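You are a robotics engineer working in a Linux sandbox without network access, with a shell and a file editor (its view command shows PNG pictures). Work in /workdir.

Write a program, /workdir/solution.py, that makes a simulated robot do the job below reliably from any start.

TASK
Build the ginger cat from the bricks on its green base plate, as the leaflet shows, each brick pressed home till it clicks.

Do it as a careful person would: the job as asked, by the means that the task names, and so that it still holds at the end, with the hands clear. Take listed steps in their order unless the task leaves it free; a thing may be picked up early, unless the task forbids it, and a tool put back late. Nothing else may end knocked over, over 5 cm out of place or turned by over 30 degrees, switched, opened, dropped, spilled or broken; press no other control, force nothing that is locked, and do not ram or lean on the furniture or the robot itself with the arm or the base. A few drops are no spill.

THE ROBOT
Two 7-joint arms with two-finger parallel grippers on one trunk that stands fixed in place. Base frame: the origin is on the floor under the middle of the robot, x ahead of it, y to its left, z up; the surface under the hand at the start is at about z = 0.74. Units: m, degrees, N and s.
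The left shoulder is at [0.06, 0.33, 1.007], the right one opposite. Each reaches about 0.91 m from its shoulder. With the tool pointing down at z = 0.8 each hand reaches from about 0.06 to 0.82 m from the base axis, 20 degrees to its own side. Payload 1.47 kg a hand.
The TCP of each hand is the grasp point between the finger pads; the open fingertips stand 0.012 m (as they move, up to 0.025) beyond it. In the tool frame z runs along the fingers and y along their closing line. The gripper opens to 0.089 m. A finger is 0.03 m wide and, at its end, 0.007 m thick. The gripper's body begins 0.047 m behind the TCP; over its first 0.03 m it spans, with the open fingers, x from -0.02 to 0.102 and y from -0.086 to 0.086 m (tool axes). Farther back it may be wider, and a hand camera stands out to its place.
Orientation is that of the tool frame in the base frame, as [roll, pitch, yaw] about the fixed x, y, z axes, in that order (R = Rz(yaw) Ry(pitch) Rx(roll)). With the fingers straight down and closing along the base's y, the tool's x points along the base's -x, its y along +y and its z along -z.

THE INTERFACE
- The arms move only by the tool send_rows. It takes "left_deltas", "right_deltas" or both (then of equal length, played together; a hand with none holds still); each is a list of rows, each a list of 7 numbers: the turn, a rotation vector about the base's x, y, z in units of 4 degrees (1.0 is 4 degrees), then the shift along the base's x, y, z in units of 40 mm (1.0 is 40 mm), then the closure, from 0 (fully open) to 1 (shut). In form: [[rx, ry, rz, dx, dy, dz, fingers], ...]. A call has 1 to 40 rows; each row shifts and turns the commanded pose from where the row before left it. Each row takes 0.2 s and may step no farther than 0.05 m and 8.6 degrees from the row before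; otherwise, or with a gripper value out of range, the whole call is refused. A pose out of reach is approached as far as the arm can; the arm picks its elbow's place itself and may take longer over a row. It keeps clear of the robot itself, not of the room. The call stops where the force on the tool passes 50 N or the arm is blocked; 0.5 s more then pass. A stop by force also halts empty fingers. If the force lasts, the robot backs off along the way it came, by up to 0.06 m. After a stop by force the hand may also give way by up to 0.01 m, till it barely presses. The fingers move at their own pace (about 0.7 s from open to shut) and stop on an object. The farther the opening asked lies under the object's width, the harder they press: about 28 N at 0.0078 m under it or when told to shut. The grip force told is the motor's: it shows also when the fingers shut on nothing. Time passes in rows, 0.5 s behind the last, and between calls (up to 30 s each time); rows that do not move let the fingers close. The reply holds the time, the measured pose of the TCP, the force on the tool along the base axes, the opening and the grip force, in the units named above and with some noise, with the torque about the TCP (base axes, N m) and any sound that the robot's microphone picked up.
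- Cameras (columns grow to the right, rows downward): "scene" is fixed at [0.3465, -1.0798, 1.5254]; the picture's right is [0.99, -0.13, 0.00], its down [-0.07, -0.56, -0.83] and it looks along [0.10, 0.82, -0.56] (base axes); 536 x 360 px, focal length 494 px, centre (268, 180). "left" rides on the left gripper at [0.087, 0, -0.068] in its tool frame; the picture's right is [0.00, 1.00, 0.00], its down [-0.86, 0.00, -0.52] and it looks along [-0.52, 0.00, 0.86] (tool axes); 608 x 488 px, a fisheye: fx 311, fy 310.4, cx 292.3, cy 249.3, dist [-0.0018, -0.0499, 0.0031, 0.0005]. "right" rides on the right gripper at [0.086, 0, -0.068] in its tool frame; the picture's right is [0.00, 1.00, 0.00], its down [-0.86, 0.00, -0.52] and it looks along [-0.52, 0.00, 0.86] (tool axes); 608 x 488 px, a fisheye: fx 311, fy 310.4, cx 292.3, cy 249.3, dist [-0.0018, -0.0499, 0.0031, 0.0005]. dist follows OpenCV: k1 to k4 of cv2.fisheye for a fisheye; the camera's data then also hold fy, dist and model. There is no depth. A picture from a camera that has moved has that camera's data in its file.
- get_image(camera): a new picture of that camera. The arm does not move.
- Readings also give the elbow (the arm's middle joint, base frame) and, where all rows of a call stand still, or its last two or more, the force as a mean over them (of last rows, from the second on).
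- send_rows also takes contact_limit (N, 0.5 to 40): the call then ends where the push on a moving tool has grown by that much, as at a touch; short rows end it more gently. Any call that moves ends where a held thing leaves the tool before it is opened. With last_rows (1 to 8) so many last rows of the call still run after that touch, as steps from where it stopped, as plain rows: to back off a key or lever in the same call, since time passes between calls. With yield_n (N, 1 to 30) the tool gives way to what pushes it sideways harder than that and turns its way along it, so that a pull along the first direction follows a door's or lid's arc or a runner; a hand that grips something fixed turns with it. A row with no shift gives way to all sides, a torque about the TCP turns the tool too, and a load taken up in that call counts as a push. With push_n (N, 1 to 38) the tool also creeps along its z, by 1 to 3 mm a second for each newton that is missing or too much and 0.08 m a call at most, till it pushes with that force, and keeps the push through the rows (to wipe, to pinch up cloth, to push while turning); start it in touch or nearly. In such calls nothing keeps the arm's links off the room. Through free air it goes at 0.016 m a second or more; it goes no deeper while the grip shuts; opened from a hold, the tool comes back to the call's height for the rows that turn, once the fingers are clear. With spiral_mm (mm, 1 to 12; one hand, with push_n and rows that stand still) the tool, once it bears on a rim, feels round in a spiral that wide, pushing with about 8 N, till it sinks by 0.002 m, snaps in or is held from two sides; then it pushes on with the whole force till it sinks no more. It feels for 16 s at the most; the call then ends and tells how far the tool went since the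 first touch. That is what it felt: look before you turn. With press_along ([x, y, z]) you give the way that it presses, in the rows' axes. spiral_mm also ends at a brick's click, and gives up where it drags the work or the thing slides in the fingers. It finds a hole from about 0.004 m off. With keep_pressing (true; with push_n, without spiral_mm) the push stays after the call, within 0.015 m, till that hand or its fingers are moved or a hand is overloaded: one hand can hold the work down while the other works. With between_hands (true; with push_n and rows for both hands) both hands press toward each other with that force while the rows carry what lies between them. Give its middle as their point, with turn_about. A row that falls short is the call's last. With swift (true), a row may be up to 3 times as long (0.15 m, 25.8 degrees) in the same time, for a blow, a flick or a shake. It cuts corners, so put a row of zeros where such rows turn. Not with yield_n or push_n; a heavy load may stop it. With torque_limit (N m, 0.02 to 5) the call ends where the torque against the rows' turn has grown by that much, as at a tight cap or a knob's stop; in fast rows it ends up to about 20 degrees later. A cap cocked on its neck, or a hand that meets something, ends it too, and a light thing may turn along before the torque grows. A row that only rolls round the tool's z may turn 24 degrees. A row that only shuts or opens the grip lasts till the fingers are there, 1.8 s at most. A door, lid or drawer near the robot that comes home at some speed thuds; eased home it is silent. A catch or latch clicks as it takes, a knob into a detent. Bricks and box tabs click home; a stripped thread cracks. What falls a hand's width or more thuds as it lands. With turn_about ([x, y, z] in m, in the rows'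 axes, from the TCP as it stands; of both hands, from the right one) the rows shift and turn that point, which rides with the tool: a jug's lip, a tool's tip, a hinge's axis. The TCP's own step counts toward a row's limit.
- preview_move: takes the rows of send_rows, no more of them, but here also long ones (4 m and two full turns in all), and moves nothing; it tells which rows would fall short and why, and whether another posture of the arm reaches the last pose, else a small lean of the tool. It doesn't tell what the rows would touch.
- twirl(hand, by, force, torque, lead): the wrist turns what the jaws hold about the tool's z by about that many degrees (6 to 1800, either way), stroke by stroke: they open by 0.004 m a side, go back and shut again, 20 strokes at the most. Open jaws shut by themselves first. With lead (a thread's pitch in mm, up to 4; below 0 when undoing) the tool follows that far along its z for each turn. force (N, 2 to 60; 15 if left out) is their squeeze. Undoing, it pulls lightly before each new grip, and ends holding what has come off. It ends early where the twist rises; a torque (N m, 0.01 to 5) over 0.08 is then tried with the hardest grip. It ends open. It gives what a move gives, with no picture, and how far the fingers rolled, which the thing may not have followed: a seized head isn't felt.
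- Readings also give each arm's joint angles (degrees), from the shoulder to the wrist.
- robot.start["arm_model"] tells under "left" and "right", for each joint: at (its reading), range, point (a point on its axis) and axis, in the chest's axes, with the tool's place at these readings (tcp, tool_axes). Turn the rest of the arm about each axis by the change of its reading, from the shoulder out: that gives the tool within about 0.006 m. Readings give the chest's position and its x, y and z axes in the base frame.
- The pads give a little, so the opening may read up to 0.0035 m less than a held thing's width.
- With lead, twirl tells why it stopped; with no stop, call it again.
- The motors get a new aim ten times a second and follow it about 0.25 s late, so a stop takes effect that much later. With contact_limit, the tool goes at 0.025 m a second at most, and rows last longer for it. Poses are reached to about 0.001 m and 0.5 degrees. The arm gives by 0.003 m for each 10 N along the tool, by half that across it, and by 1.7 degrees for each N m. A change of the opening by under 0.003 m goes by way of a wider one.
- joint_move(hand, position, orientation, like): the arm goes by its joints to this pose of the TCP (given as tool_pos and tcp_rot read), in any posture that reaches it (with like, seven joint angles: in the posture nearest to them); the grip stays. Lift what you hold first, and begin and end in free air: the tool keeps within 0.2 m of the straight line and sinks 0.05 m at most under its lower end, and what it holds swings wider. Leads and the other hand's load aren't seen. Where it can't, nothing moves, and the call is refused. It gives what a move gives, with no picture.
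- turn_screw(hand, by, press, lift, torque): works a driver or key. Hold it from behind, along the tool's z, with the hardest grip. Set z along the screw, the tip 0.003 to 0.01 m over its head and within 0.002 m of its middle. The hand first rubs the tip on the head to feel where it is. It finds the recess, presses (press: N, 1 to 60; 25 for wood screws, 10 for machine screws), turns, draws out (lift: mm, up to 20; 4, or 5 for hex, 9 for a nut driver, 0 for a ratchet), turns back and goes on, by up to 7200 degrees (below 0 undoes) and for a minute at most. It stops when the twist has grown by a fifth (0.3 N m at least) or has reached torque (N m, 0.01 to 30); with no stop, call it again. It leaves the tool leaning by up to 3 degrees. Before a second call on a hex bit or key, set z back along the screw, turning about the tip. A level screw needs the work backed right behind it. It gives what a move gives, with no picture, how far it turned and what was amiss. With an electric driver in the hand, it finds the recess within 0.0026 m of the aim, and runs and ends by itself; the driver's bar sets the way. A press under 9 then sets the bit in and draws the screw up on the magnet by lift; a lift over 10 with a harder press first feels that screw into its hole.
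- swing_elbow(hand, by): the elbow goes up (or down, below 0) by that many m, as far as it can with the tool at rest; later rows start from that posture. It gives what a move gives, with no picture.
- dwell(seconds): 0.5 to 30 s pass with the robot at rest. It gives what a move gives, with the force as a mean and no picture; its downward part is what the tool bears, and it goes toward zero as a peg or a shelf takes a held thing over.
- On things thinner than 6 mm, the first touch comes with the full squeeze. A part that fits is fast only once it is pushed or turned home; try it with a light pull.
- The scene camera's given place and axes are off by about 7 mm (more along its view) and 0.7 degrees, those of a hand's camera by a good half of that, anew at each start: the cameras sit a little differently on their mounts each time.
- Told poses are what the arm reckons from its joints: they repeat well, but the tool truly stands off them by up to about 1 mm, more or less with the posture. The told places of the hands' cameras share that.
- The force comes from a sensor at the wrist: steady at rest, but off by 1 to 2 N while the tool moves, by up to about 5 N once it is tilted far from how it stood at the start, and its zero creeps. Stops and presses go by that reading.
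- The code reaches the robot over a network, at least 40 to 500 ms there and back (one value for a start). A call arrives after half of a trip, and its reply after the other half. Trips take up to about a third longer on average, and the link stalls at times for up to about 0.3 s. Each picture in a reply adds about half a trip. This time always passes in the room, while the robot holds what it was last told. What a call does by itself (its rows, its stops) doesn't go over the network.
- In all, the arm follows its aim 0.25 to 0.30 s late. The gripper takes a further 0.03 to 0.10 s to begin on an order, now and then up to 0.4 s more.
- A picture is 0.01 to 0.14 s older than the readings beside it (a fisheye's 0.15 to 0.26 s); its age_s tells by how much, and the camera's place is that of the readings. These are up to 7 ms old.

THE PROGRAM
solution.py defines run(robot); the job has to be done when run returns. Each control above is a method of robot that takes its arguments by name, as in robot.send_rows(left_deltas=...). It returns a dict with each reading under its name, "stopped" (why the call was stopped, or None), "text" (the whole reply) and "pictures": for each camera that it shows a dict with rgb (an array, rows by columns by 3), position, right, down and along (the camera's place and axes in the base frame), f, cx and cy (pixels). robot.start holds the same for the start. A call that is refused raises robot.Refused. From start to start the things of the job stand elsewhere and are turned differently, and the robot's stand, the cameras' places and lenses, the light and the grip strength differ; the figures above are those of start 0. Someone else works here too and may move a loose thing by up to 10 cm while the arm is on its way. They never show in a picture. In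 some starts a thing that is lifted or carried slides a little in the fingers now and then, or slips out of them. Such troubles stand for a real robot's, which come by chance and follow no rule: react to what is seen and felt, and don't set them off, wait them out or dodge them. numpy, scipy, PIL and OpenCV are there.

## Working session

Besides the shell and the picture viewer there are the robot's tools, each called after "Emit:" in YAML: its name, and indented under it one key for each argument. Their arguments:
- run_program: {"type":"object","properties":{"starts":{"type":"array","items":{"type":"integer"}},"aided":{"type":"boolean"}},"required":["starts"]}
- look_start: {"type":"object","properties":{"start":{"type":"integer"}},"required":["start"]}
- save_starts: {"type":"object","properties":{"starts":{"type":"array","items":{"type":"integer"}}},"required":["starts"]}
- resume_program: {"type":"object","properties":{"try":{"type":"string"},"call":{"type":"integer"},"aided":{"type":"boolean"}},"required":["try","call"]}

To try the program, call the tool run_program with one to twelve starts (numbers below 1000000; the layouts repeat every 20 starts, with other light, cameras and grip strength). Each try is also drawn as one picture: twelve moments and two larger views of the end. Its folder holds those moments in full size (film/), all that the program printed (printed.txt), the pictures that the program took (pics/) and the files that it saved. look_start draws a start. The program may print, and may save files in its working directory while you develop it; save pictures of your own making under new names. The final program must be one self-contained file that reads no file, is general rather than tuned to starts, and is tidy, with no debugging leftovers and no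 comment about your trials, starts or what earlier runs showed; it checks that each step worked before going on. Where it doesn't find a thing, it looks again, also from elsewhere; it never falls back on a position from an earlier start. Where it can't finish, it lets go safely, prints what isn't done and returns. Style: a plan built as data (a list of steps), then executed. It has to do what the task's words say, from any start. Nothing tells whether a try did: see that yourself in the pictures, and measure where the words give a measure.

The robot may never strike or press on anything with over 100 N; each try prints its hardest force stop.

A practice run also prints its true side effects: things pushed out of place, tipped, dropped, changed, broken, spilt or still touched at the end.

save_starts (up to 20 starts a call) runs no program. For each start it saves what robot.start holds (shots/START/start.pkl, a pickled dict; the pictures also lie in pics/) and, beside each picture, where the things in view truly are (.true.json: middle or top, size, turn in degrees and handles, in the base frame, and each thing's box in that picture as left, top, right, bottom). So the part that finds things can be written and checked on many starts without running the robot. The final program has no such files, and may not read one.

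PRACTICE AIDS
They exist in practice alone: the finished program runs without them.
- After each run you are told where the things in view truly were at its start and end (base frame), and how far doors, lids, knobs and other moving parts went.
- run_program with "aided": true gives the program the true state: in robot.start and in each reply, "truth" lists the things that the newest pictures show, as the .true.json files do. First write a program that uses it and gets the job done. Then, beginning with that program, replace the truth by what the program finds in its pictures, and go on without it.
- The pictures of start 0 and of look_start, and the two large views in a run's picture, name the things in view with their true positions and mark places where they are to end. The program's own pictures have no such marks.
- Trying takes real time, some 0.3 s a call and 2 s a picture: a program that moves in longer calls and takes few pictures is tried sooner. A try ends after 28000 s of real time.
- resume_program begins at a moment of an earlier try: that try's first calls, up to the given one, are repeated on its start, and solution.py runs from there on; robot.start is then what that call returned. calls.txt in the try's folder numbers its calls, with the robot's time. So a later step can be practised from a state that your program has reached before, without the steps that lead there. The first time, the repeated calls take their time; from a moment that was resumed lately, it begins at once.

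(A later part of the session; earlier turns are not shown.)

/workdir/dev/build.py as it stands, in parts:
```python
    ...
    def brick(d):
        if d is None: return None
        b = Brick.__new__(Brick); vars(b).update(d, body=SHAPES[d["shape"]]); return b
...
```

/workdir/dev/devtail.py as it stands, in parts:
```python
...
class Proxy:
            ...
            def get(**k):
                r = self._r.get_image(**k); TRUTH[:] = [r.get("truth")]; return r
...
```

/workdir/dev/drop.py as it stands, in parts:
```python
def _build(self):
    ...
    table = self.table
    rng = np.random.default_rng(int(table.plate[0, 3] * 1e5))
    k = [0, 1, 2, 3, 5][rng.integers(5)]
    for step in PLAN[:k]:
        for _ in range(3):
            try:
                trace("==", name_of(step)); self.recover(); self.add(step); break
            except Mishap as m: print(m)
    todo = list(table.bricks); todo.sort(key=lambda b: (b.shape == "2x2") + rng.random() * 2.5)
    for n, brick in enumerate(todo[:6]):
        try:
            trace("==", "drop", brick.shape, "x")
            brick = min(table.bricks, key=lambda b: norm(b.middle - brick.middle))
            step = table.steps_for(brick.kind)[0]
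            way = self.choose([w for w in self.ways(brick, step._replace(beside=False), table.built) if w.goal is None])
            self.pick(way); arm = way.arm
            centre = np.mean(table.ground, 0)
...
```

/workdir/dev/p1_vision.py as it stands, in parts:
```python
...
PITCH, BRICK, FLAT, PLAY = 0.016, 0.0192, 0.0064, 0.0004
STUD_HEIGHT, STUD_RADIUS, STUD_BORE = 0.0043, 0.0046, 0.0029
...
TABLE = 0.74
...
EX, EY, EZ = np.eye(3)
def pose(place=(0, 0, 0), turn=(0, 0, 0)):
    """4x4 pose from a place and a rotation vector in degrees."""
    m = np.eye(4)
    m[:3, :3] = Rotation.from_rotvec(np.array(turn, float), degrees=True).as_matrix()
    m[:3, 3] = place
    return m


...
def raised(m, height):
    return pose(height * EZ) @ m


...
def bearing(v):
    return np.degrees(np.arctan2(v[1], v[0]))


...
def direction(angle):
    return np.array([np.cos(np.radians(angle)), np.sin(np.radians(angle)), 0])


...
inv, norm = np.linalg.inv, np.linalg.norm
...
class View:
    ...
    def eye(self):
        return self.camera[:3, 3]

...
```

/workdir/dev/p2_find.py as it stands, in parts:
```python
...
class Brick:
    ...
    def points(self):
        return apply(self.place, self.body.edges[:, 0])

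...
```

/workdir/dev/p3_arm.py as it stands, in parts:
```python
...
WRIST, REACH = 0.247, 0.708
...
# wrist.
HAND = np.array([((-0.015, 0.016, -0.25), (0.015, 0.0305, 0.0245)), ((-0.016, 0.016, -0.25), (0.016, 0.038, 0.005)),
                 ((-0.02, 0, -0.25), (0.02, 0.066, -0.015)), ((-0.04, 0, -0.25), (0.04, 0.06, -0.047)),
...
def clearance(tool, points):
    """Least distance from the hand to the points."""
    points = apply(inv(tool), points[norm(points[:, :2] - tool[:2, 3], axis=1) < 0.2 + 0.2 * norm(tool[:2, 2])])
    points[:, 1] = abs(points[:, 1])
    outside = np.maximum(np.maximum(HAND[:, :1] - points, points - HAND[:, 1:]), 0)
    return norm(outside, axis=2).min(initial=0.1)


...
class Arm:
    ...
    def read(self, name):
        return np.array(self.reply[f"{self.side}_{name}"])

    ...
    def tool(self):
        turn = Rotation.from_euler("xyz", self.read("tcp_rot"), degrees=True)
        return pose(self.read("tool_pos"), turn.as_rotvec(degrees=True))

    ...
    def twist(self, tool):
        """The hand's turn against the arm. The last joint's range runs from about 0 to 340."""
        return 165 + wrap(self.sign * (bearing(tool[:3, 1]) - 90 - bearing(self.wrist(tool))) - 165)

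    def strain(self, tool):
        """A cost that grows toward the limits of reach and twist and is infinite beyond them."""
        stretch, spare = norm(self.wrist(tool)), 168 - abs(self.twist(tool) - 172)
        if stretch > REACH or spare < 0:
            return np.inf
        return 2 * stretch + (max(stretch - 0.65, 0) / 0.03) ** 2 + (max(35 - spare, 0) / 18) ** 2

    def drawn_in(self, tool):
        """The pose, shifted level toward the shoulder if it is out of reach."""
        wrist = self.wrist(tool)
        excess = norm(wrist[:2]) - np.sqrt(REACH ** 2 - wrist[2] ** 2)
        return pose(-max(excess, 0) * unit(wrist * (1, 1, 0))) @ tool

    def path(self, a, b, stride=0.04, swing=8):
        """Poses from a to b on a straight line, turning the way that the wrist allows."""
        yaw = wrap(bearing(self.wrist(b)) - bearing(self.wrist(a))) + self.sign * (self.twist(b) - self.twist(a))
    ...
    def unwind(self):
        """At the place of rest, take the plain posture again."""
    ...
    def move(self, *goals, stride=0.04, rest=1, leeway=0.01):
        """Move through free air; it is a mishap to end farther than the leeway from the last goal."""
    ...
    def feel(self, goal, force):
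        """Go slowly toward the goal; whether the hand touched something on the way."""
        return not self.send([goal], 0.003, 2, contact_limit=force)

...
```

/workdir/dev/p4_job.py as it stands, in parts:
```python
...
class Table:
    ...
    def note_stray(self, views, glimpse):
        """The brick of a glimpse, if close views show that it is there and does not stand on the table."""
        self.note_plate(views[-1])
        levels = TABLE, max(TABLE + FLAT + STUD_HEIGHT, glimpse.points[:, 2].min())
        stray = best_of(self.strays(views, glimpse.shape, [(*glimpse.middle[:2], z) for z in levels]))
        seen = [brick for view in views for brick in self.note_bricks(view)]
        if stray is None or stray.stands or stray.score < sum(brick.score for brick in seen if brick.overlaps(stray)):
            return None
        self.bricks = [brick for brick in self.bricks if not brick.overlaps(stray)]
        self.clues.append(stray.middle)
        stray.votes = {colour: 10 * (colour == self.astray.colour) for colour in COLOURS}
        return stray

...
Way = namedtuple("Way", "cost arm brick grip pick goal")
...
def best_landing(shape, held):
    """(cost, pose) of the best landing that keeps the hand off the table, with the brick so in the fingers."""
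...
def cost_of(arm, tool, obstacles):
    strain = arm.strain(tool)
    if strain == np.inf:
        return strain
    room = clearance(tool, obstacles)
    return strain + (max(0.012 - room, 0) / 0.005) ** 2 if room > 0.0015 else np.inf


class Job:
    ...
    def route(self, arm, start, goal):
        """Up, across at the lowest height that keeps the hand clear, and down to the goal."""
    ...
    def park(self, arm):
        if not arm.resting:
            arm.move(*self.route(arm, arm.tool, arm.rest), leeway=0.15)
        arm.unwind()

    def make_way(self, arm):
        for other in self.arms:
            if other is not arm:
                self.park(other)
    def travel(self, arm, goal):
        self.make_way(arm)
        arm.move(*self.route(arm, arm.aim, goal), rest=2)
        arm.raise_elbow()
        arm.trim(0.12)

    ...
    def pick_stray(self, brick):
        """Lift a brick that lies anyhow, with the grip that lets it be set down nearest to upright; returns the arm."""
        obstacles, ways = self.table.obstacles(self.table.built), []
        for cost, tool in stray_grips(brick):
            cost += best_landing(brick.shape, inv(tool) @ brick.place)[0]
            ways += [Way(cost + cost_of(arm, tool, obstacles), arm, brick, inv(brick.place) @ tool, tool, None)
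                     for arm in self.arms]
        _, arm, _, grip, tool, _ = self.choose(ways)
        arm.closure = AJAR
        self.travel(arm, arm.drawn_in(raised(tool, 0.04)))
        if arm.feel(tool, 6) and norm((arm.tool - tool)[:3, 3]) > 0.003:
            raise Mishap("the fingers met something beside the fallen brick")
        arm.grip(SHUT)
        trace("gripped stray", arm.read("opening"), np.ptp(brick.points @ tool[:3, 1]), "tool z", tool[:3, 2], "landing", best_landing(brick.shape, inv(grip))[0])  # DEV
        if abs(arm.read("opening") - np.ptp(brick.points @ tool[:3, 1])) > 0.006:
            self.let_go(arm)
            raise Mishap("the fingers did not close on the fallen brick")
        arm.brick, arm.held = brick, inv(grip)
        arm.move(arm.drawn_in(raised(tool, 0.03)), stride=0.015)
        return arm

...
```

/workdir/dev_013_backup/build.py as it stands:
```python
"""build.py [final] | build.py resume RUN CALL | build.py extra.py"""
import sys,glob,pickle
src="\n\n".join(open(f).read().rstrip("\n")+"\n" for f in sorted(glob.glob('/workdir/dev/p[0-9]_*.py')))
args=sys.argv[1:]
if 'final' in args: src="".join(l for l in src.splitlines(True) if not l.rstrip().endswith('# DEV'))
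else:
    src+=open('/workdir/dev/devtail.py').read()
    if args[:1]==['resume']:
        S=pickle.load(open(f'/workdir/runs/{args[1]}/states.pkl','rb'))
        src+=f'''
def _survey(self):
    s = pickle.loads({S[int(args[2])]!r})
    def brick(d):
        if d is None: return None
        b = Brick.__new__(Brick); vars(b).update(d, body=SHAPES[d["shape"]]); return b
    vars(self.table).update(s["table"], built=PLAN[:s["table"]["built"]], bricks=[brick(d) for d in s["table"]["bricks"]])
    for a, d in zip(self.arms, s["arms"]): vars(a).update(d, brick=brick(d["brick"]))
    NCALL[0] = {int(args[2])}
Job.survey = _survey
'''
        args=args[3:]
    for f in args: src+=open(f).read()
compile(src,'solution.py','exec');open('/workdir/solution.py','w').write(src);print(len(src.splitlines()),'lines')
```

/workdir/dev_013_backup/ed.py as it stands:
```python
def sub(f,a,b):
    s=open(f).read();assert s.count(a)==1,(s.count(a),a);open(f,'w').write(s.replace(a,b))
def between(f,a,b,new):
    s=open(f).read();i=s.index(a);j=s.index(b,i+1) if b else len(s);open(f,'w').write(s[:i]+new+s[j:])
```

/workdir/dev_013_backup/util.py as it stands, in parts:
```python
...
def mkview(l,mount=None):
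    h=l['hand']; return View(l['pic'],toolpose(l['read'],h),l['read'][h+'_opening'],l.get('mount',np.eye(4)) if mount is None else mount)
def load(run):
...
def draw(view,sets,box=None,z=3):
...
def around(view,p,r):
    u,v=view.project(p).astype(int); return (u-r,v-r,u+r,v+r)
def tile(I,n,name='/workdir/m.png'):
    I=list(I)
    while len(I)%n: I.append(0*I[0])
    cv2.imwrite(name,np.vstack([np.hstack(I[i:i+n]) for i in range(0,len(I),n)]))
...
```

View /workdir/m.png

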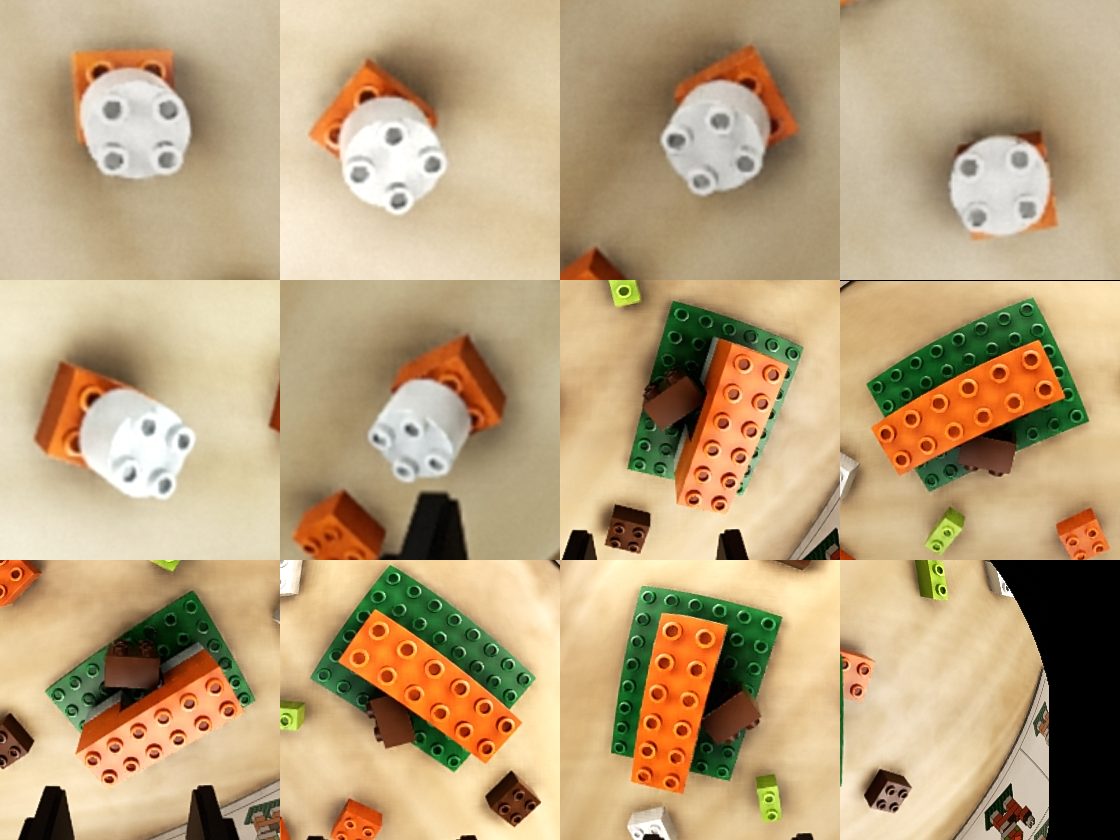

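```bash
cd /workdir; python - <<'E'
import sys; sys.path.insert(0,'dev')
from ed import *
f='dev/p3_arm.py'
sub(f,"((-0.015, 0.016, -0.25), (0.015, 0.0305, 0.0245)), ((-0.016, 0.016, -0.25), (0.016, 0.038, 0.005))","((-0.015, 0, -0.25), (0.015, 0.0305, 0.0245)), ((-0.016, 0, -0.25), (0.016, 0.038, 0.005))")
between(f,"    def strain(self, tool):","    def drawn_in(",'''    def strain(self, tool):
        """A cost that grows toward the limits of reach and twist and is infinite beyond them.

        A hand that leans far does best sideways, well off the trunk.
        """
        wrist = self.wrist(tool)
        stretch, spare = norm(wrist), 168 - abs(self.twist(tool) - 172)
        if stretch > REACH or spare < 0:
            return np.inf
        cramped = max(norm(tool[:2, 2]) - 0.3, 0) * (0.32 - wrist[0])
        lengthwise = abs(tool[:3, 2] @ direction(bearing(wrist)) - 0.1) - 0.3
        excess = np.array([(stretch - 0.65) / 0.03, (35 - spare) / 18, cramped / 0.025, lengthwise / 0.15])
        return 2 * stretch + np.sum(np.maximum(excess, 0) ** 2)

''')
f='dev/p4_job.py'
sub(f,"""        if not arm.resting:
            arm.move(*self.route(arm, arm.tool, arm.rest), leeway=0.15)
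        arm.unwind()
""","""        try:
            if not arm.resting:
                arm.move(*self.route(arm, arm.tool, arm.rest), leeway=0.15)
        except Mishap:
            arm.move(arm.drawn_in(raised(arm.tool, (arm.rest - arm.tool)[2, 3])), leeway=0.06)
        arm.unwind()
""")
sub(f,"""        self.travel(arm, arm.drawn_in(raised(tool, 0.04)))
        if arm.feel(tool, 6) and""","""        back = arm.drawn_in(tool @ pose(-0.05 * EZ))
        self.travel(arm, back)
        if arm.feel(tool, 6) and""")
sub(f,"""        arm.brick, arm.held = brick, inv(grip)
        arm.move(arm.drawn_in(raised(tool, 0.03)), stride=0.015)
""","""        arm.brick, arm.held = brick, inv(grip)
        arm.move(back, stride=0.01)
""")
sub(f,"""            cost += best_landing(brick.shape, inv(tool) @ brick.place)[0]
            ways += [Way(cost + cost_of(arm, tool, obstacles), arm, brick, inv(brick.place) @ tool, tool, None)
                     for arm in self.arms]
""","""            if clearance(raised(tool @ pose(-0.05 * EZ), 0.02), obstacles) > 0.004:
                cost += best_landing(brick.shape, inv(tool) @ brick.place)[0]
                ways += [Way(cost + cost_of(arm, tool, obstacles), arm, brick, inv(brick.place) @ tool, tool, None)
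                         for arm in self.arms]
""")
sub(f,"""        levels = TABLE, max(TABLE + FLAT + STUD_HEIGHT, glimpse.points[:, 2].min())
""","""        levels = TABLE, TABLE + FLAT + STUD_HEIGHT, max(TABLE + BRICK + STUD_HEIGHT, glimpse.points[:, 2].min())
""")
E
cat dev/t27.py | head -40; sed -n 130,215p dev/p2_find.py
```

```text
from util import *
L=load('019_start13')
def errs(M,ls):
    out=[]
    for l in ls:
        v=mkview(l,M)
        for t in l['truth']:
            if 'tilt' in t and t['tilt']==0 and kind(t)[1]=='2x2' and abs(t['foot_top_z'][0]-.74)<.001 and norm((v.eye-t['centre'])[:2])<.12:
                b=fit_brick(v,'2x2',tpose(t),.012,360,.0014)
                if b.agreement>.4 and b.score>20: out.append(((b.place-tpose(t))[:3,3]@v.tool[:3,:3])[:2]*1000)
    return np.array(out)
ls=[l for l in L if l['hand']=='left']
M=ls[-1]['mount']; test=ls[8:40]
e=errs(M,test); print('before',len(e),e.mean(0),e.std(0))
cal=[L[i] for i in (58,59,60,57)]
t=min((t for t in cal[0]['truth'] if kind(t)==('orange','2x2')),key=lambda t:norm(np.array(t['centre'][:2])-(.426,.088)))
V=[mkview(l) for l in cal]; F=[fit_brick(v,'2x2',tpose(t),.014,360,.0014) for v in V]
M2,p,mis=fit_mount(M,SHAPES['2x2'],V,[f.place for f in F]); print([f.agreement for f in F],mis,p[:3,3],t['centre'],(M2-M)[:3,3]*1000)
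e=errs(M2,test); print('after',len(e),e.mean(0),e.std(0))

    if not lifted:
        square, quality = fit(0.007, [0], [0], (0.002, 0.001, 0.0001, 0.1, 0.2))
        return square, quality > 0.2
    square, quality = fit(0, np.arange(-0.006, 0.0125, 0.001), [0], (0.00003, 0.001, 0.002, 0.1, 0.1))
    askew, better = fit(0.007, np.arange(-0.003, 0.0095, 0.002), spread(24, 4), (0.002, 0.001, 0.002, 0.3, 3))
    if better > max(quality + 0.05, CONVINCING) and abs(turn_of(inv(held) @ askew)[1]) > 4:
        trace("   ASKEW")  # DEV
        return askew, False
    if abs((square - held)[2, 3]) > 0.001: trace("   SLID")  # DEV
    return (square, True) if quality > 0.2 else (held, False)


class Brick:
    """A loose brick as some views show it; votes: how much speaks for each colour, from earlier views too."""

    def __init__(self, views, shape, place, solids=()):
        self.shape, self.body, self.place, self.votes = shape, SHAPES[shape], place, None
        edges = [visible_edges(view, [(self.body, ALONE)], place, solids) for view in views]
        support = np.concatenate([supports(view, shown, place) for view, shown in zip(views, edges)])
        self.agreement = mean_of(support)
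        self.studs = mean_of(support[np.concatenate(edges)[:, 0, 2] > self.body.height + 0.001])
        self.score = len(support) * (self.agreement - 0.25)
        self.distance = norm(views[0].eye - self.middle)

    @property
    def colours(self):
        """The colours that this shape comes in, the likeliest first."""
        return sorted((colour for colour, shape in KINDS if shape == self.shape), key=self.votes.get, reverse=True)

    @property
    def kind(self):
        return self.colours[0], self.shape

    @property
    def sure(self):
        first, *others = self.colours
        return all(self.votes[first] > self.votes[other] + 3 for other in others)

    @property
    def middle(self):
        return apply(self.place, self.body.middle)

    @property
    def corners(self):
        return apply(self.place, self.body.corners)

    @property
    def points(self):
        return apply(self.place, self.body.edges[:, 0])

    @property
    def stands(self):
        """Whether it stands upright on the table."""
        return self.place[2, 2] > 0.997 and self.place[2, 3] < TABLE + 0.003

    def gap(self, point):
        """Distance from the brick's body to a point."""
        size = (*self.body.half, self.body.height / 2)
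        return norm(np.maximum(abs(apply(inv(self.place), point) - self.body.middle) - size, 0), axis=-1)

    def overlaps(self, other):
        return min(self.gap(other.middle), other.gap(self.middle)) < 0.0075


def best_of(bricks):
    return max(bricks, key=lambda brick: brick.score, default=None)


def colour_votes(view, brick):
    """How much speaks for each colour, or None. The brick's top is weighed against the table round it: that
    discounts glare and shade."""
    def tone(pixels, darkest, lightest):
        pixels = pixels[np.argsort(pixels.sum(1, dtype=int))]
        return pixels[int(darkest * len(pixels)):int(lightest * len(pixels)) + 1].mean(0) / 100

    foot = np.r_[brick.middle[:2], TABLE]
    ring = foot + [(brick.body.half.max() + 0.02) * direction(angle) for angle in range(0, 360, 10)]
    ring = ring[view.shows(ring) & ~brick.body.hides(brick.place, view.eye, ring)]
    smooth = cv2.GaussianBlur(view.rgb, (0, 0), 0.6)
    whole = smooth[silhouette(view, brick.corners, -1)]
    if len(ring) < 6 or len(whole) < 30:
        return None
    around = sample(smooth, view.project(ring)[None])[0]
    if plate_green(whole).mean() > 0.5 or plate_green(around).mean() > 0.6:
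        return None
```

```bash
cd /workdir; sed -i 's/todo.sort(key=lambda b: (b.shape == "2x2") + rng.random() \* 2.5)/todo.sort(key=lambda b: 0.3 * (b.shape == "2x2") + 3 * (b.shape == "flat") + rng.random() * 2.5)/' dev/drop.py; python dev/build.py dev/drop.py
```

```text
1932 lines
```

Emit:
run_program:
  starts: [3,4,7,13,16,18]
  aided: true

```text
start 3: the program ran to its end; ended at 1518 s after 401 calls; force stops 0; side effects: none; picture: runs/021_start3/film.png
truly, at the start (base frame, m): green base plate middle [0.433, -0.035, 0.745], turned -151.0 degrees; white two-by-two brick middle [0.32, -0.101, 0.752], turned 10.0 degrees; white two-by-two brick middle [0.549, -0.049, 0.752], turned 159.0 degrees; orange two-by-two brick middle [0.64, 0.136, 0.752], turned 28.0 degrees; orange two-by-two brick middle [0.357, -0.211, 0.752], turned 125.0 degrees; orange two-by-six brick middle [0.589, 0.238, 0.752], turned 146.0 degrees; orange two-by-two brick middle [0.613, -0.156, 0.752], turned 162.0 degrees; brown two-by-two brick middle [0.577, -0.318, 0.752], turned 7.0 degrees; white two-by-two brick middle [0.618, -0.099, 0.752], turned -160.0 degrees; orange two-by-two brick middle [0.332, -0.446, 0.752], turned 59.0 degrees; red two-by-two building plate middle [0.688, -0.08, 0.745], turned 65.0 degrees; brown two-by-two brick middle [0.418, 0.076, 0.752], turned 151.0 degrees; white two-by-four brick middle [0.468, -0.241, 0.752], turned -168.0 degrees; light green one-by-two brick middle [0.311, -0.037, 0.752], turned -32.0 degrees; orange two-by-two brick middle [0.604, 0.062, 0.752], turned 144.0 degrees; light green one-by-two brick middle [0.435, 0.19, 0.752], turned -155.0 degrees
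truly, at the end (base frame, m): green base plate middle [0.433, -0.036, 0.745], turned -151.0 degrees; white two-by-two brick middle [0.405, -0.052, 0.758], turned 119.0 degrees; white two-by-two brick middle [0.549, -0.049, 0.752], turned 159.0 degrees; orange two-by-two brick middle [0.631, 0.1, 0.752], turned -89.0 degrees; orange two-by-two brick middle [0.357, -0.211, 0.752], turned 125.0 degrees; orange two-by-six brick middle [0.589, 0.238, 0.752], turned 146.0 degrees; orange two-by-two brick middle [0.613, -0.156, 0.752], turned 162.0 degrees; brown two-by-two brick middle [0.448, 0.12, 0.752], turned -180.0 degrees; white two-by-two brick middle [0.618, -0.099, 0.752], turned -160.0 degrees; orange two-by-two brick middle [0.474, -0.295, 0.752], turned -46.0 degrees; red two-by-two building plate middle [0.688, -0.08, 0.745], turned 65.0 degrees; brown two-by-two brick middle [0.551, 0.08, 0.752], turned -1.0 degrees; white two-by-four brick middle [0.468, -0.241, 0.752], turned -168.0 degrees; light green one-by-two brick middle [0.572, -0.25, 0.752], turned 110.0 degrees; orange two-by-two brick middle [0.429, -0.18, 0.752], turned 180.0 degrees; light green one-by-two brick middle [0.434, 0.191, 0.752], turned -154.0 degrees
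137 ('lime', '1x2') table ok 10
162 ('brown', '2x2') plate ok 13
188 ('brown', '2x2') table ok 65
272 ('orange', '2x2') table ok 8
298 ('orange', '2x2') plate ok 28
341 ('orange', '2x2') table ok 58
built 1 calls 401 pics 102 real 1985 cpu 619

start 4: the program ran to its end; ended at 1545 s after 509 calls; force stops 0; side effects: brick cat on the floor; picture: runs/021_start4/film.png
truly, at the start (base frame, m): green base plate middle [0.488, -0.043, 0.745], turned -70.0 degrees; white two-by-two brick middle [0.448, 0.078, 0.752], turned 49.0 degrees; white two-by-two brick middle [0.288, -0.186, 0.752], turned -83.0 degrees; orange two-by-two brick middle [0.372, -0.114, 0.752], turned -66.0 degrees; orange two-by-two brick middle [0.378, 0.056, 0.752], turned 52.0 degrees; orange two-by-six brick middle [0.356, 0.276, 0.752], turned 174.0 degrees; orange two-by-two brick middle [0.37, -0.271, 0.752], turned -168.0 degrees; brown two-by-two brick middle [0.493, -0.167, 0.752], turned -73.0 degrees; white two-by-two brick middle [0.245, 0.153, 0.752], turned 73.0 degrees; orange two-by-two brick middle [0.394, -0.395, 0.752], turned 70.0 degrees; red two-by-two building plate middle [0.457, 0.242, 0.745], turned -8.0 degrees; brown two-by-two brick middle [0.498, 0.152, 0.752], turned 112.0 degrees; white two-by-four brick middle [0.478, -0.321, 0.752], turned -143.0 degrees; light green one-by-two brick middle [0.388, -0.005, 0.752], turned -44.0 degrees; orange two-by-two brick middle [0.227, -0.066, 0.752], turned 114.0 degrees; light green one-by-two brick middle [0.27, 0.057, 0.752], turned -98.0 degrees
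truly, at the end (base frame, m): green base plate middle [0.487, -0.044, 0.745], turned -70.0 degrees; white two-by-two brick middle [0.448, 0.078, 0.752], turned 49.0 degrees; white two-by-two brick middle [0.498, -0.074, 0.758], turned -70.0 degrees; orange two-by-two brick middle [0.372, -0.114, 0.752], turned -66.0 degrees; orange two-by-two brick middle [0.369, 0.16, 0.752], turned 180.0 degrees; orange two-by-six brick middle [0.487, -0.044, 0.796], turned 110.0 degrees; orange two-by-two brick middle [0.476, -0.014, 0.777], turned 20.0 degrees; brown two-by-two brick middle [0.493, -0.167, 0.752], turned -73.0 degrees; white two-by-two brick middle [0.476, -0.013, 0.758], turned -70.0 degrees; orange two-by-two brick middle [0.394, -0.395, 0.752], turned 70.0 degrees; red two-by-two building plate middle [0.457, 0.242, 0.745], turned -8.0 degrees; brown two-by-two brick middle [0.498, 0.152, 0.752], turned 112.0 degrees; white two-by-four brick middle [0.478, -0.321, 0.752], turned -143.0 degrees; orange two-by-two brick middle [0.498, -0.074, 0.777], turned -70.0 degrees; light green one-by-two brick middle [0.289, 0.201, 0.752], turned 0.0 degrees; orange two-by-two sloped brick middle [0.371, 0.042, 0.752], turned 0.0 degrees
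   the right arm fell short
197 ('lime', '1x2') table ok 152
365 ('orange', '2x2') plate ok 37
415 ('orange', 'slope') table ok 33
466 ('lime', '1x2') table ok 41
built 5 calls 509 pics 122 real 1877 cpu 490

start 7: the program ran to its end; ended at 782 s after 213 calls; force stops 0; side effects: none; picture: runs/021_start7/film.png
truly, at the start (base frame, m): green base plate middle [0.528, -0.075, 0.745], turned 15.0 degrees; white two-by-two brick middle [0.441, -0.353, 0.752], turned -169.0 degrees; white two-by-two brick middle [0.639, -0.299, 0.752], turned -40.0 degrees; orange two-by-two brick middle [0.582, 0.244, 0.752], turned 0.0 degrees; orange two-by-two brick middle [0.537, 0.072, 0.752], turned 22.0 degrees; orange two-by-six brick middle [0.398, 0.238, 0.752], turned 121.0 degrees; orange two-by-two brick middle [0.354, -0.278, 0.752], turned -9.0 degrees; brown two-by-two brick middle [0.459, -0.216, 0.752], turned -111.0 degrees; white two-by-two brick middle [0.449, 0.086, 0.752], turned 151.0 degrees; orange two-by-two brick middle [0.64, -0.016, 0.752], turned -133.0 degrees; red two-by-two building plate middle [0.619, 0.096, 0.745], turned 53.0 degrees; brown two-by-two brick middle [0.327, 0.111, 0.752], turned -110.0 degrees; white two-by-four brick middle [0.624, -0.208, 0.752], turned -33.0 degrees; light green one-by-two brick middle [0.475, 0.153, 0.752], turned 66.0 degrees; orange two-by-two brick middle [0.36, -0.048, 0.752], turned -173.0 degrees; light green one-by-two brick middle [0.596, 0.186, 0.752], turned 155.0 degrees
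truly, at the end (base frame, m): green base plate middle [0.527, -0.075, 0.745], turned 16.0 degrees; white two-by-two brick middle [0.639, -0.299, 0.752], turned -40.0 degrees; orange two-by-two brick middle [0.582, 0.244, 0.752], turned 0.0 degrees; orange two-by-two brick middle [0.537, 0.072, 0.752], turned 22.0 degrees; orange two-by-six brick middle [0.39, -0.18, 0.752], turned 90.0 degrees; orange two-by-two brick middle [0.354, -0.278, 0.752], turned -9.0 degrees; brown two-by-two brick middle [0.458, -0.218, 0.752], turned -109.0 degrees; white two-by-two brick middle [0.558, -0.066, 0.758], turned -74.0 degrees; orange two-by-two brick middle [0.64, -0.016, 0.752], turned -133.0 degrees; red two-by-two building plate middle [0.619, 0.096, 0.745], turned 53.0 degrees; brown two-by-two brick middle [0.327, 0.111, 0.752], turned -110.0 degrees; white two-by-four brick middle [0.47, 0.081, 0.752], turned -90.0 degrees; light green one-by-two brick middle [0.475, 0.153, 0.752], turned 66.0 degrees; light green one-by-two brick middle [0.596, 0.186, 0.752], turned 155.0 degrees; orange two-by-two sloped brick middle [0.489, 0.267, 0.752], turned 159.0 degrees; orange two-by-two sloped brick middle [0.645, -0.139, 0.752], turned 62.0 degrees
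108 ('white', '2x4') table ok 57
179 ('orange', '2x6') plate ok 32
built 2 calls 213 pics 48 real 1943 cpu 812

start 13: the program ran to its end; ended at 4164 s after 584 calls; force stops 0; side effects: none; picture: runs/021_start13/film.png
truly, at the start (base frame, m): green base plate middle [0.61, -0.324, 0.745], turned -159.0 degrees; white two-by-two brick middle [0.639, -0.155, 0.752], turned 3.0 degrees; white two-by-two brick middle [0.464, -0.352, 0.752], turned 90.0 degrees; orange two-by-two brick middle [0.443, 0.077, 0.752], turned 153.0 degrees; orange two-by-two brick middle [0.422, -0.452, 0.752], turned 44.0 degrees; orange two-by-six brick middle [0.566, -0.023, 0.752], turned -165.0 degrees; orange two-by-two brick middle [0.488, -0.494, 0.752], turned -166.0 degrees; brown two-by-two brick middle [0.602, -0.478, 0.752], turned -32.0 degrees; white two-by-two brick middle [0.398, 0.002, 0.752], turned -152.0 degrees; orange two-by-two brick middle [0.496, -0.087, 0.752], turned 29.0 degrees; red two-by-two building plate middle [0.626, 0.085, 0.745], turned -155.0 degrees; brown two-by-two brick middle [0.613, 0.178, 0.752], turned -109.0 degrees; white two-by-four brick middle [0.565, -0.135, 0.752], turned -78.0 degrees; light green one-by-two brick middle [0.358, 0.087, 0.752], turned -122.0 degrees; orange two-by-two brick middle [0.52, 0.131, 0.752], turned -14.0 degrees; light green one-by-two brick middle [0.563, 0.258, 0.752], turned -28.0 degrees
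truly, at the end (base frame, m): green base plate middle [0.609, -0.324, 0.745], turned -159.0 degrees; white two-by-two brick middle [0.639, -0.155, 0.752], turned 3.0 degrees; white two-by-two brick middle [0.579, -0.336, 0.758], turned -159.0 degrees; orange two-by-two brick middle [0.443, 0.077, 0.752], turned 153.0 degrees; orange two-by-two brick middle [0.422, -0.452, 0.752], turned 44.0 degrees; orange two-by-six brick middle [0.62, -0.322, 0.769], turned -36.0 degrees; orange two-by-two brick middle [0.488, -0.494, 0.752], turned -166.0 degrees; brown two-by-two brick middle [0.602, -0.478, 0.752], turned -32.0 degrees; orange two-by-two brick middle [0.496, -0.087, 0.752], turned 29.0 degrees; red two-by-two building plate middle [0.626, 0.085, 0.745], turned -155.0 degrees; brown two-by-two brick middle [0.613, 0.178, 0.752], turned -109.0 degrees; white two-by-four brick middle [0.565, -0.135, 0.752], turned -78.0 degrees; orange two-by-two brick middle [0.52, 0.131, 0.752], turned -14.0 degrees; light green one-by-two brick middle [0.511, 0.182, 0.752], turned 180.0 degrees; orange two-by-two sloped brick middle [0.453, -0.208, 0.752], turned 41.0 degrees; orange two-by-two sloped brick middle [0.651, -0.006, 0.752], turned 172.0 degrees
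103 ('lime', '1x2') table ok 35
   a orange 2x6 brick is nowhere to be seen
154 ('orange', '2x6') cat LOST 429
built 1 calls 584 pics 206 real 9633 cpu 7382

start 16: the program ran to its end; ended at 1039 s after 282 calls; force stops 0; side effects: none; picture: runs/021_start16/film.png
truly, at the start (base frame, m): green base plate middle [0.402, -0.105, 0.745], turned 44.0 degrees; white two-by-two brick middle [0.6, -0.226, 0.752], turned -28.0 degrees; white two-by-two brick middle [0.56, -0.376, 0.752], turned -84.0 degrees; orange two-by-two brick middle [0.549, 0.038, 0.752], turned 135.0 degrees; orange two-by-two brick middle [0.541, -0.243, 0.752], turned -115.0 degrees; orange two-by-six brick middle [0.578, -0.071, 0.752], turned 172.0 degrees; orange two-by-two brick middle [0.372, -0.228, 0.752], turned 125.0 degrees; brown two-by-two brick middle [0.348, -0.375, 0.752], turned -151.0 degrees; white two-by-two brick middle [0.631, 0.218, 0.752], turned -42.0 degrees; orange two-by-two brick middle [0.524, -0.434, 0.752], turned -167.0 degrees; red two-by-two building plate middle [0.418, 0.015, 0.745], turned 11.0 degrees; brown two-by-two brick middle [0.458, 0.135, 0.752], turned 129.0 degrees; white two-by-four brick middle [0.429, -0.443, 0.752], turned 55.0 degrees; light green one-by-two brick middle [0.432, 0.189, 0.752], turned 129.0 degrees; orange two-by-two brick middle [0.638, -0.285, 0.752], turned -101.0 degrees; light green one-by-two brick middle [0.429, 0.247, 0.752], turned -119.0 degrees
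truly, at the end (base frame, m): green base plate middle [0.402, -0.105, 0.745], turned 44.0 degrees; white two-by-two brick middle [0.61, -0.218, 0.752], turned -180.0 degrees; white two-by-two brick middle [0.56, -0.376, 0.752], turned -84.0 degrees; orange two-by-two brick middle [0.549, 0.038, 0.752], turned 135.0 degrees; orange two-by-two brick middle [0.538, -0.188, 0.752], turned -103.0 degrees; orange two-by-six brick middle [0.578, -0.071, 0.752], turned 172.0 degrees; orange two-by-two brick middle [0.372, -0.228, 0.752], turned 125.0 degrees; brown two-by-two brick middle [0.514, -0.244, 0.752], turned 52.0 degrees; white two-by-two brick middle [0.631, 0.218, 0.752], turned -42.0 degrees; orange two-by-two brick middle [0.524, -0.434, 0.752], turned -167.0 degrees; red two-by-two building plate middle [0.418, 0.015, 0.745], turned 11.0 degrees; brown two-by-two brick middle [0.53, 0.196, 0.752], turned 0.0 degrees; white two-by-four brick middle [0.429, -0.443, 0.752], turned 55.0 degrees; light green one-by-two brick middle [0.53, 0.121, 0.752], turned -135.0 degrees; orange two-by-two brick middle [0.49, 0.061, 0.752], turned -90.0 degrees; light green one-by-two brick middle [0.429, 0.247, 0.752], turned -119.0 degrees
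the brick is not where it was seen
38 ('orange', '2x2') ? ok 0
52 ('lime', '1x2') plate ok 30
95 ('brown', '2x2') table ok 32
143 ('brown', '2x2') table ok 8
167 ('orange', '2x2') cat ok 32
216 ('white', '2x2') table ok 64
built 0 calls 282 pics 65 real 1271 cpu 345

start 18: the program ran to its end; ended at 1165 s after 354 calls; force stops 0; side effects: none; picture: runs/021_start18/film.png
truly, at the start (base frame, m): green base plate middle [0.598, -0.184, 0.745], turned -9.0 degrees; white two-by-two brick middle [0.528, -0.04, 0.752], turned 146.0 degrees; white two-by-two brick middle [0.382, -0.192, 0.752], turned -93.0 degrees; orange two-by-two brick middle [0.351, 0.095, 0.752], turned 173.0 degrees; orange two-by-two brick middle [0.371, -0.044, 0.752], turned 88.0 degrees; orange two-by-six brick middle [0.657, 0.333, 0.752], turned 7.0 degrees; orange two-by-two brick middle [0.565, -0.312, 0.752], turned -43.0 degrees; brown two-by-two brick middle [0.485, -0.162, 0.752], turned -171.0 degrees; white two-by-two brick middle [0.418, 0.129, 0.752], turned -171.0 degrees; orange two-by-two brick middle [0.363, -0.119, 0.752], turned -1.0 degrees; red two-by-two building plate middle [0.355, 0.264, 0.745], turned 10.0 degrees; brown two-by-two brick middle [0.43, 0.056, 0.752], turned 175.0 degrees; white two-by-four brick middle [0.419, 0.205, 0.752], turned 18.0 degrees; light green one-by-two brick middle [0.5, 0.32, 0.752], turned 81.0 degrees; orange two-by-two brick middle [0.541, 0.047, 0.752], turned -37.0 degrees; light green one-by-two brick middle [0.351, 0.191, 0.752], turned 131.0 degrees
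truly, at the end (base frame, m): green base plate middle [0.598, -0.184, 0.745], turned -9.0 degrees; white two-by-two brick middle [0.63, -0.189, 0.758], turned 172.0 degrees; white two-by-two brick middle [0.566, -0.18, 0.758], turned -9.0 degrees; orange two-by-two brick middle [0.351, 0.095, 0.752], turned 173.0 degrees; orange two-by-two brick middle [0.371, -0.044, 0.752], turned 88.0 degrees; orange two-by-six brick middle [0.657, 0.333, 0.752], turned 7.0 degrees; orange two-by-two brick middle [0.565, -0.312, 0.752], turned -43.0 degrees; brown two-by-two brick middle [0.485, -0.162, 0.752], turned -171.0 degrees; white two-by-two brick middle [0.41, 0.099, 0.752], turned -91.0 degrees; orange two-by-two brick middle [0.363, -0.119, 0.752], turned -1.0 degrees; red two-by-two building plate middle [0.355, 0.264, 0.745], turned 10.0 degrees; brown two-by-two brick middle [0.57, 0.0, 0.752], turned 89.0 degrees; white two-by-four brick middle [0.605, -0.115, 0.752], turned 159.0 degrees; light green one-by-two brick middle [0.5, 0.32, 0.752], turned 81.0 degrees; orange two-by-two brick middle [0.541, 0.047, 0.752], turned -37.0 degrees; light green one-by-two brick middle [0.41, -0.16, 0.752], turned -90.0 degrees
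122 ('lime', '1x2') table ok 38
176 ('brown', '2x2') plate ok 37
226 ('white', 'round') table ok 8
247 ('white', '2x2') table ok 61
   no hand can get at the brick
   no hand can get at the brick
   no hand can get at the brick
325 ('white', '2x4') plate LOST 27
built 2 calls 354 pics 83 real 1693 cpu 514
```

```bash
cd /workdir; F=' gap \| plate \| held \|   \. \|-> \[\|dropped from\|elbow\|unwind\|strays 1 \|preview\|changed by as'; grep -v "$F" runs/021_start4/trace.txt | awk -F/ '$1>185' | cut -c1-170 | head -50; OMP_NUM_THREADS=1 python - <<'E'
exec(open('/workdir/dev/util.py').read())
L=load('021_start4')
last=None
for i,l in enumerate(L):
    c=sorted(t['centre'] for t in l['truth'] or [] if 'light' in t['name'])
    new=[x for x in c if x not in (last or [])]
    if new: print(i,l['call'],new); last=(last or [])+new
I=[]
for run,name,idx in (('021_start13','by-six',range(38,60)),('021_start18','by-four',range(70,83))):
    L=load(run); n=0
    for i in idx:
        for t in L[i]['truth']:
            if name in t['name'] and t.get('tilt',0)>0:
                v=mkview(L[i])
                if norm(v.eye[:2]-t['centre'][:2])<.1 and n<4:
                    n+=1; print(i,t['centre'],t['tilt'],t['foot_top_z']); I.append(draw(v,[],around(v,np.array(t['centre']),140),1))
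tile(I,4)
E
grep "strays" runs/021_start18/trace.txt | tail -2 | cut -c1-200;  grep "strays" runs/021_start13/trace.txt | awk -F/ '$1>154'| head -8 | cut -c1-200
```

```text
187/39 close-up [0.07 -0.05 -0.04] -0.293 0.698 room 0.00602 [-4.71 39.61 16.43 -53.01 1.79]
190/39 gripped 0.0316 19.9 [0.10 0.30 0.20] [0.12 -0.06 -0.30] [-0.10 0.30 -0.28]
195/40    ! right (heard: thud) [0.310 0.000 0.834] [-0.70 -0.10 1.50] 0.0629
197/40 == recover 1x2 table
214/46 strays 3 () of 3
237/55 strays 3 () of 3
257/62 strays 3 () of 3
274/66 strays 3 () of 3
282/68 MISHAP the right arm fell short
282/68 == recover 1x2 table
329/84 strays 3 () of 3
339/87 strays 3 () of 3
349/91 strays 3 () of 3
349/91 == drop 2x2 x
351/91 way 5.89 left (orange 2x2) [0.378 0.056 0.749] twist 92.4 None lean [0.00 0.00]
353/92 close-up [0.41 0.23 0.03] 0.0923 0.73 room 0.0282 [-34.77 -2.69 41.38 13.90 -17.82]
356/92 gripped 0.0316 19.7 [-0.30 0.10 -0.30] [-0.87 0.47 -0.94] [0.10 -0.10 -0.14]
365/93 == recover 2x2 plate
376/97 strays 3 (([0.339 -0.077 0.756] 90 0.533 97)) of 3
379/97 way 5.66 left (orange 2x2) [0.339 -0.077 0.756] twist 273 None lean [64.90 -0.00]
382/97 gripped stray 0.0316 0.0316 tool z [-0.26 -0.33 -0.91] landing 1.15
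386/97 put down left (orange 2x2) [0.37 0.16]  tilt 0 tool z [-0.00 -0.91 -0.42] [85.00 -54.00 -103.00 158.00 19.00 31.00 -123.00]
402/101 strays 3 (([0.369 0.160 0.749] 1 0.652 194)) of 3
402/101 == drop slope x
403/101 way 5.5 left (orange slope) [0.252 0.209 0.750] twist 152 None lean [-0.00 0.00]
405/102 close-up [-0.47 -0.13 -0.03] 0.755 0.676 room 0.062 [-25.02 3.48 47.28 2.79 -28.33]
408/102 gripped 0.0316 20.4 [-0.50 -0.30 0.10] [-0.51 0.12 -0.43] [0.20 0.40 0.14]
413/103    ! left (heard: thud) [0.350 0.060 0.886] [-1.20 -0.30 0.10] 0.0629
415/103 == recover slope table
423/107 strays 3 (([0.262 0.129 0.756] 90 0.475 67)) of 3
426/107 way 3.82 right (orange slope) [0.262 0.129 0.756] twist 305 None lean [0.00 64.59]
429/107 gripped stray 0.0316 0.0316 tool z [-0.14 0.40 -0.91] landing 1.14
432/107 put down right (orange slope) [0.37 0.04]  tilt 0 tool z [0.00 0.90 -0.43] [-126.00 -49.00 145.00 133.00 -64.00 -86.00 15.00]
448/111 strays 3 (([0.371 0.042 0.750] 0 0.659 170)) of 3
448/111 == drop 1x2 x
451/111 way 5.72 left (lime 1x2) [0.270 0.057 0.750] twist 224 None lean [0.00 0.00]
455/112 close-up [-0.02 -0.55 -0.07] 0.0553 0.68 room 0.052 [-5.28 51.68 22.75 -68.95 -0.04]
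458/112 gripped 0.0316 20 [-0.80 -0.40 0.30] [-0.20 0.48 -0.85] [-0.10 0.30 -0.13]
466/113 == recover 1x2 table
480/117 strays 3 (([0.240 0.256 0.748] 92 0.531 80)) of 3
481/117 way 4.22 left (lime 1x2) [0.240 0.256 0.748] twist 144 None lean [79.52 0.00]
486/117 gripped stray 0.0316 0.0316 tool z [-0.08 0.19 -0.98] landing 2.3
489/117 put down left (lime 1x2) [0.29 0.20]  tilt 10 tool z [-0.00 -0.94 -0.35] [53.00 -78.00 -115.00 166.00 -34.00 48.00 -95.00]
507/121 strays 3 (([0.289 0.201 0.749] 1 0.613 114)) of 3
0 6 [[0.27, 0.057, 0.752], [0.388, -0.005, 0.752]]
40 191 [[0.387, -0.005, 0.752]]
41 201 [[0.393, 0.026, 0.008]]
113 459 [[0.269, 0.056, 0.752]]
114 470 [[0.241, 0.254, 0.748]]
118 497 [[0.289, 0.201, 0.752]]
41 [0.62, -0.322, 0.769] 32 [0.751, 0.787]
42 [0.62, -0.322, 0.769] 32 [0.751, 0.787]
43 [0.62, -0.322, 0.769] 32 [0.751, 0.787]
44 [0.62, -0.322, 0.769] 32 [0.751, 0.787]
71 [0.605, -0.115, 0.752] 180 [0.74, 0.763]
72 [0.605, -0.115, 0.752] 180 [0.74, 0.763]
73 [0.605, -0.115, 0.752] 180 [0.74, 0.763]
74 [0.605, -0.115, 0.752] 180 [0.74, 0.763]
344/79 strays 1 (([0.605 -0.115 0.754] 180 0.79 143)) of 15
352/82 strays 3 (([0.605 -0.114 0.754] 180 0.789 431)) of 3
156/41 strays 1 (([0.622 -0.321 0.763] 13 0.463 98)) of 14
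162/44 strays 3 () of 3
164/45 strays 1 () of 13
166/46 strays 1 (([0.262 0.195 0.787] 94 0.57 28)) of 6
177/49 strays 3 () of 3
181/50 strays 1 () of 6
183/51 strays 1 () of 13
186/52 strays 1 () of 6
```

View /workdir/m.png

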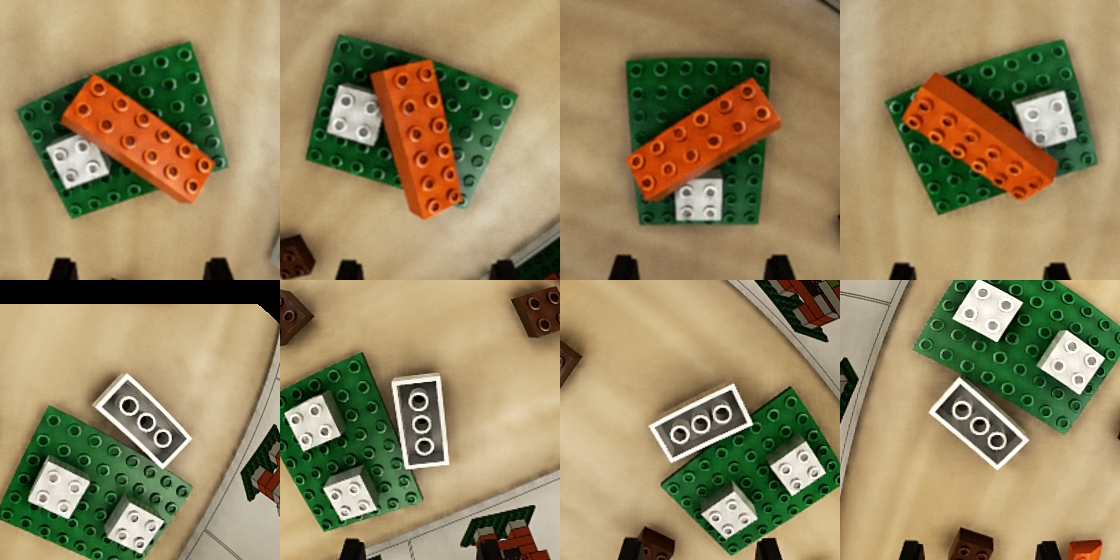

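```bash
cd /workdir; grep -n "^def \|^class " dev/p1_vision.py | tr '\n' ' '; sed -n '/^def search/,/^def refine/p' dev/p1_vision.py; sed -n '/^def nudge/,/^def /p;/^def align/,/^def /p' dev/p1_vision.py; cat dev/t26.py
```

```text
56:def pose(place=(0, 0, 0), turn=(0, 0, 0)): 64:def upright(x, y, z, yaw): 68:def raised(m, height): 72:def turned(m, angles): 76:def apply(m, points): 80:def turn_of(m): 84:def bearing(v): 88:def yaw_of(m): 92:def level(m): 96:def direction(angle): 100:def wrap(angle, period=360): 104:def unit(v): 108:def grid(*axes): 112:def spread(half, step): 120:def line_samples(a, b, side1, side2, step): 127:def ring_samples(centre, radius, face, step, wall=False): 133:def lattice(columns, rows): 137:class Shape: 190:def solid_hides(planes, eye, points): 200:def box_planes(low, high): 212:def finger_reach(opening): 219:def sample(image, pixels): 224:def gradients(rgb, gamma): 229:class View: 317:def facing(edges, eye): 322:def moved(edges, m): 328:def visible_edges(view, parts, place, others=()): 338:def align(groups, model, leeway, reaches): 372:def nudge(place, x): 377:def refine(view, edges, place, leeway, reaches=(3, 2, 1.5)): 381:def supports(view, edges, place): 387:def mean_of(values): 391:def agreement(view, edges, place): def align(groups, model, leeway, reaches):
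    """Robust least squares of edge samples against pictures.

    groups: (view, edges); model(x) gives for each group the body's and the camera's pose; leeway: how far each
    parameter is expected to be from zero; reaches: the search distance in pixels of each round.
    """
    leeway = np.array(leeway, float)
    x = np.zeros(len(leeway))

    def pixels(values):
        return np.concatenate([view.project(apply(body, edges[:, 0]), camera)
                               for (view, edges), (body, camera) in zip(groups, model(values * leeway))])

    for reach in reaches:
        now = pixels(x)
        found, first = [], 0
        for (view, edges), (body, _) in zip(groups, model(x * leeway)):
            if len(edges):
                world = moved(edges, body)
                normals = view.across(world[:, 0], world[:, 1])[1]
                found.append((normals, *view.nearest_edges(now[first:first + len(edges)], normals, reach)))
                first += len(edges)
        if not found:
            break
        normals, gap, trust = (np.concatenate(column) for column in zip(*found))
        slope = np.stack([((pixels(x + 0.01 * e) - now) * normals).sum(1) / 0.01 for e in np.eye(len(x))], 1)
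        change = np.zeros(len(x))
        for scale in (reach, reach / 2, reach / 3):
            weight = trust / (1 + ((gap - slope @ change) / scale) ** 2) ** 2
            change = np.linalg.solve(slope.T * weight @ slope + np.eye(len(x)), slope.T * weight @ gap - x)
        x += change
    return x * leeway


def nudge(place, x):
def nudge(place, x):
    """The pose shifted by x[:3] and turned by x[3:6], both in its own axes."""
    return place @ pose(x[:3], x[3:6])


def refine(view, edges, place, leeway, reaches=(3, 2, 1.5)):
from util import *
from t24 import isstray
for s,i in eval(sys.argv[1]):
    L=load(f'017_start{s}'); l=L[i]; V=[mkview(L[i]),mkview(L[i+1])]
    T=Table(); T.plate,T.leaflet,T.built=l['plate'],l['leaflet'],PLAN[:l['built']]
    for k,p in l['bricks']:
        b=Brick(V[:1],k[1],p); b.votes={c:10*(c==k[0]) for c in COLOURS}; T.bricks.append(b)
    k=tuple(l['tag'].split()[1:]); T.astray=T.steps_for(k)[0]; t=time.time()
    print(s,i,k,[(t['centre'],t['tilt']) for t in l['truth'] if isstray(t) and kind(t)==k])
    for v in V:
        for g in T.strays([v],k[1]):
            keepb=list(T.bricks); r=T.note_stray(V,g); T.bricks=keepb
            print('   glimpse',g.middle,'%.0f %.2f %.0f'%(np.degrees(np.arccos(g.place[2,2])),g.agreement,g.score),'->',r and (r.middle,round(np.degrees(np.arccos(r.place[2,2]))),round(r.agreement,2),round(r.score)))
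    print('   %.0fs'%(time.time()-t))
```

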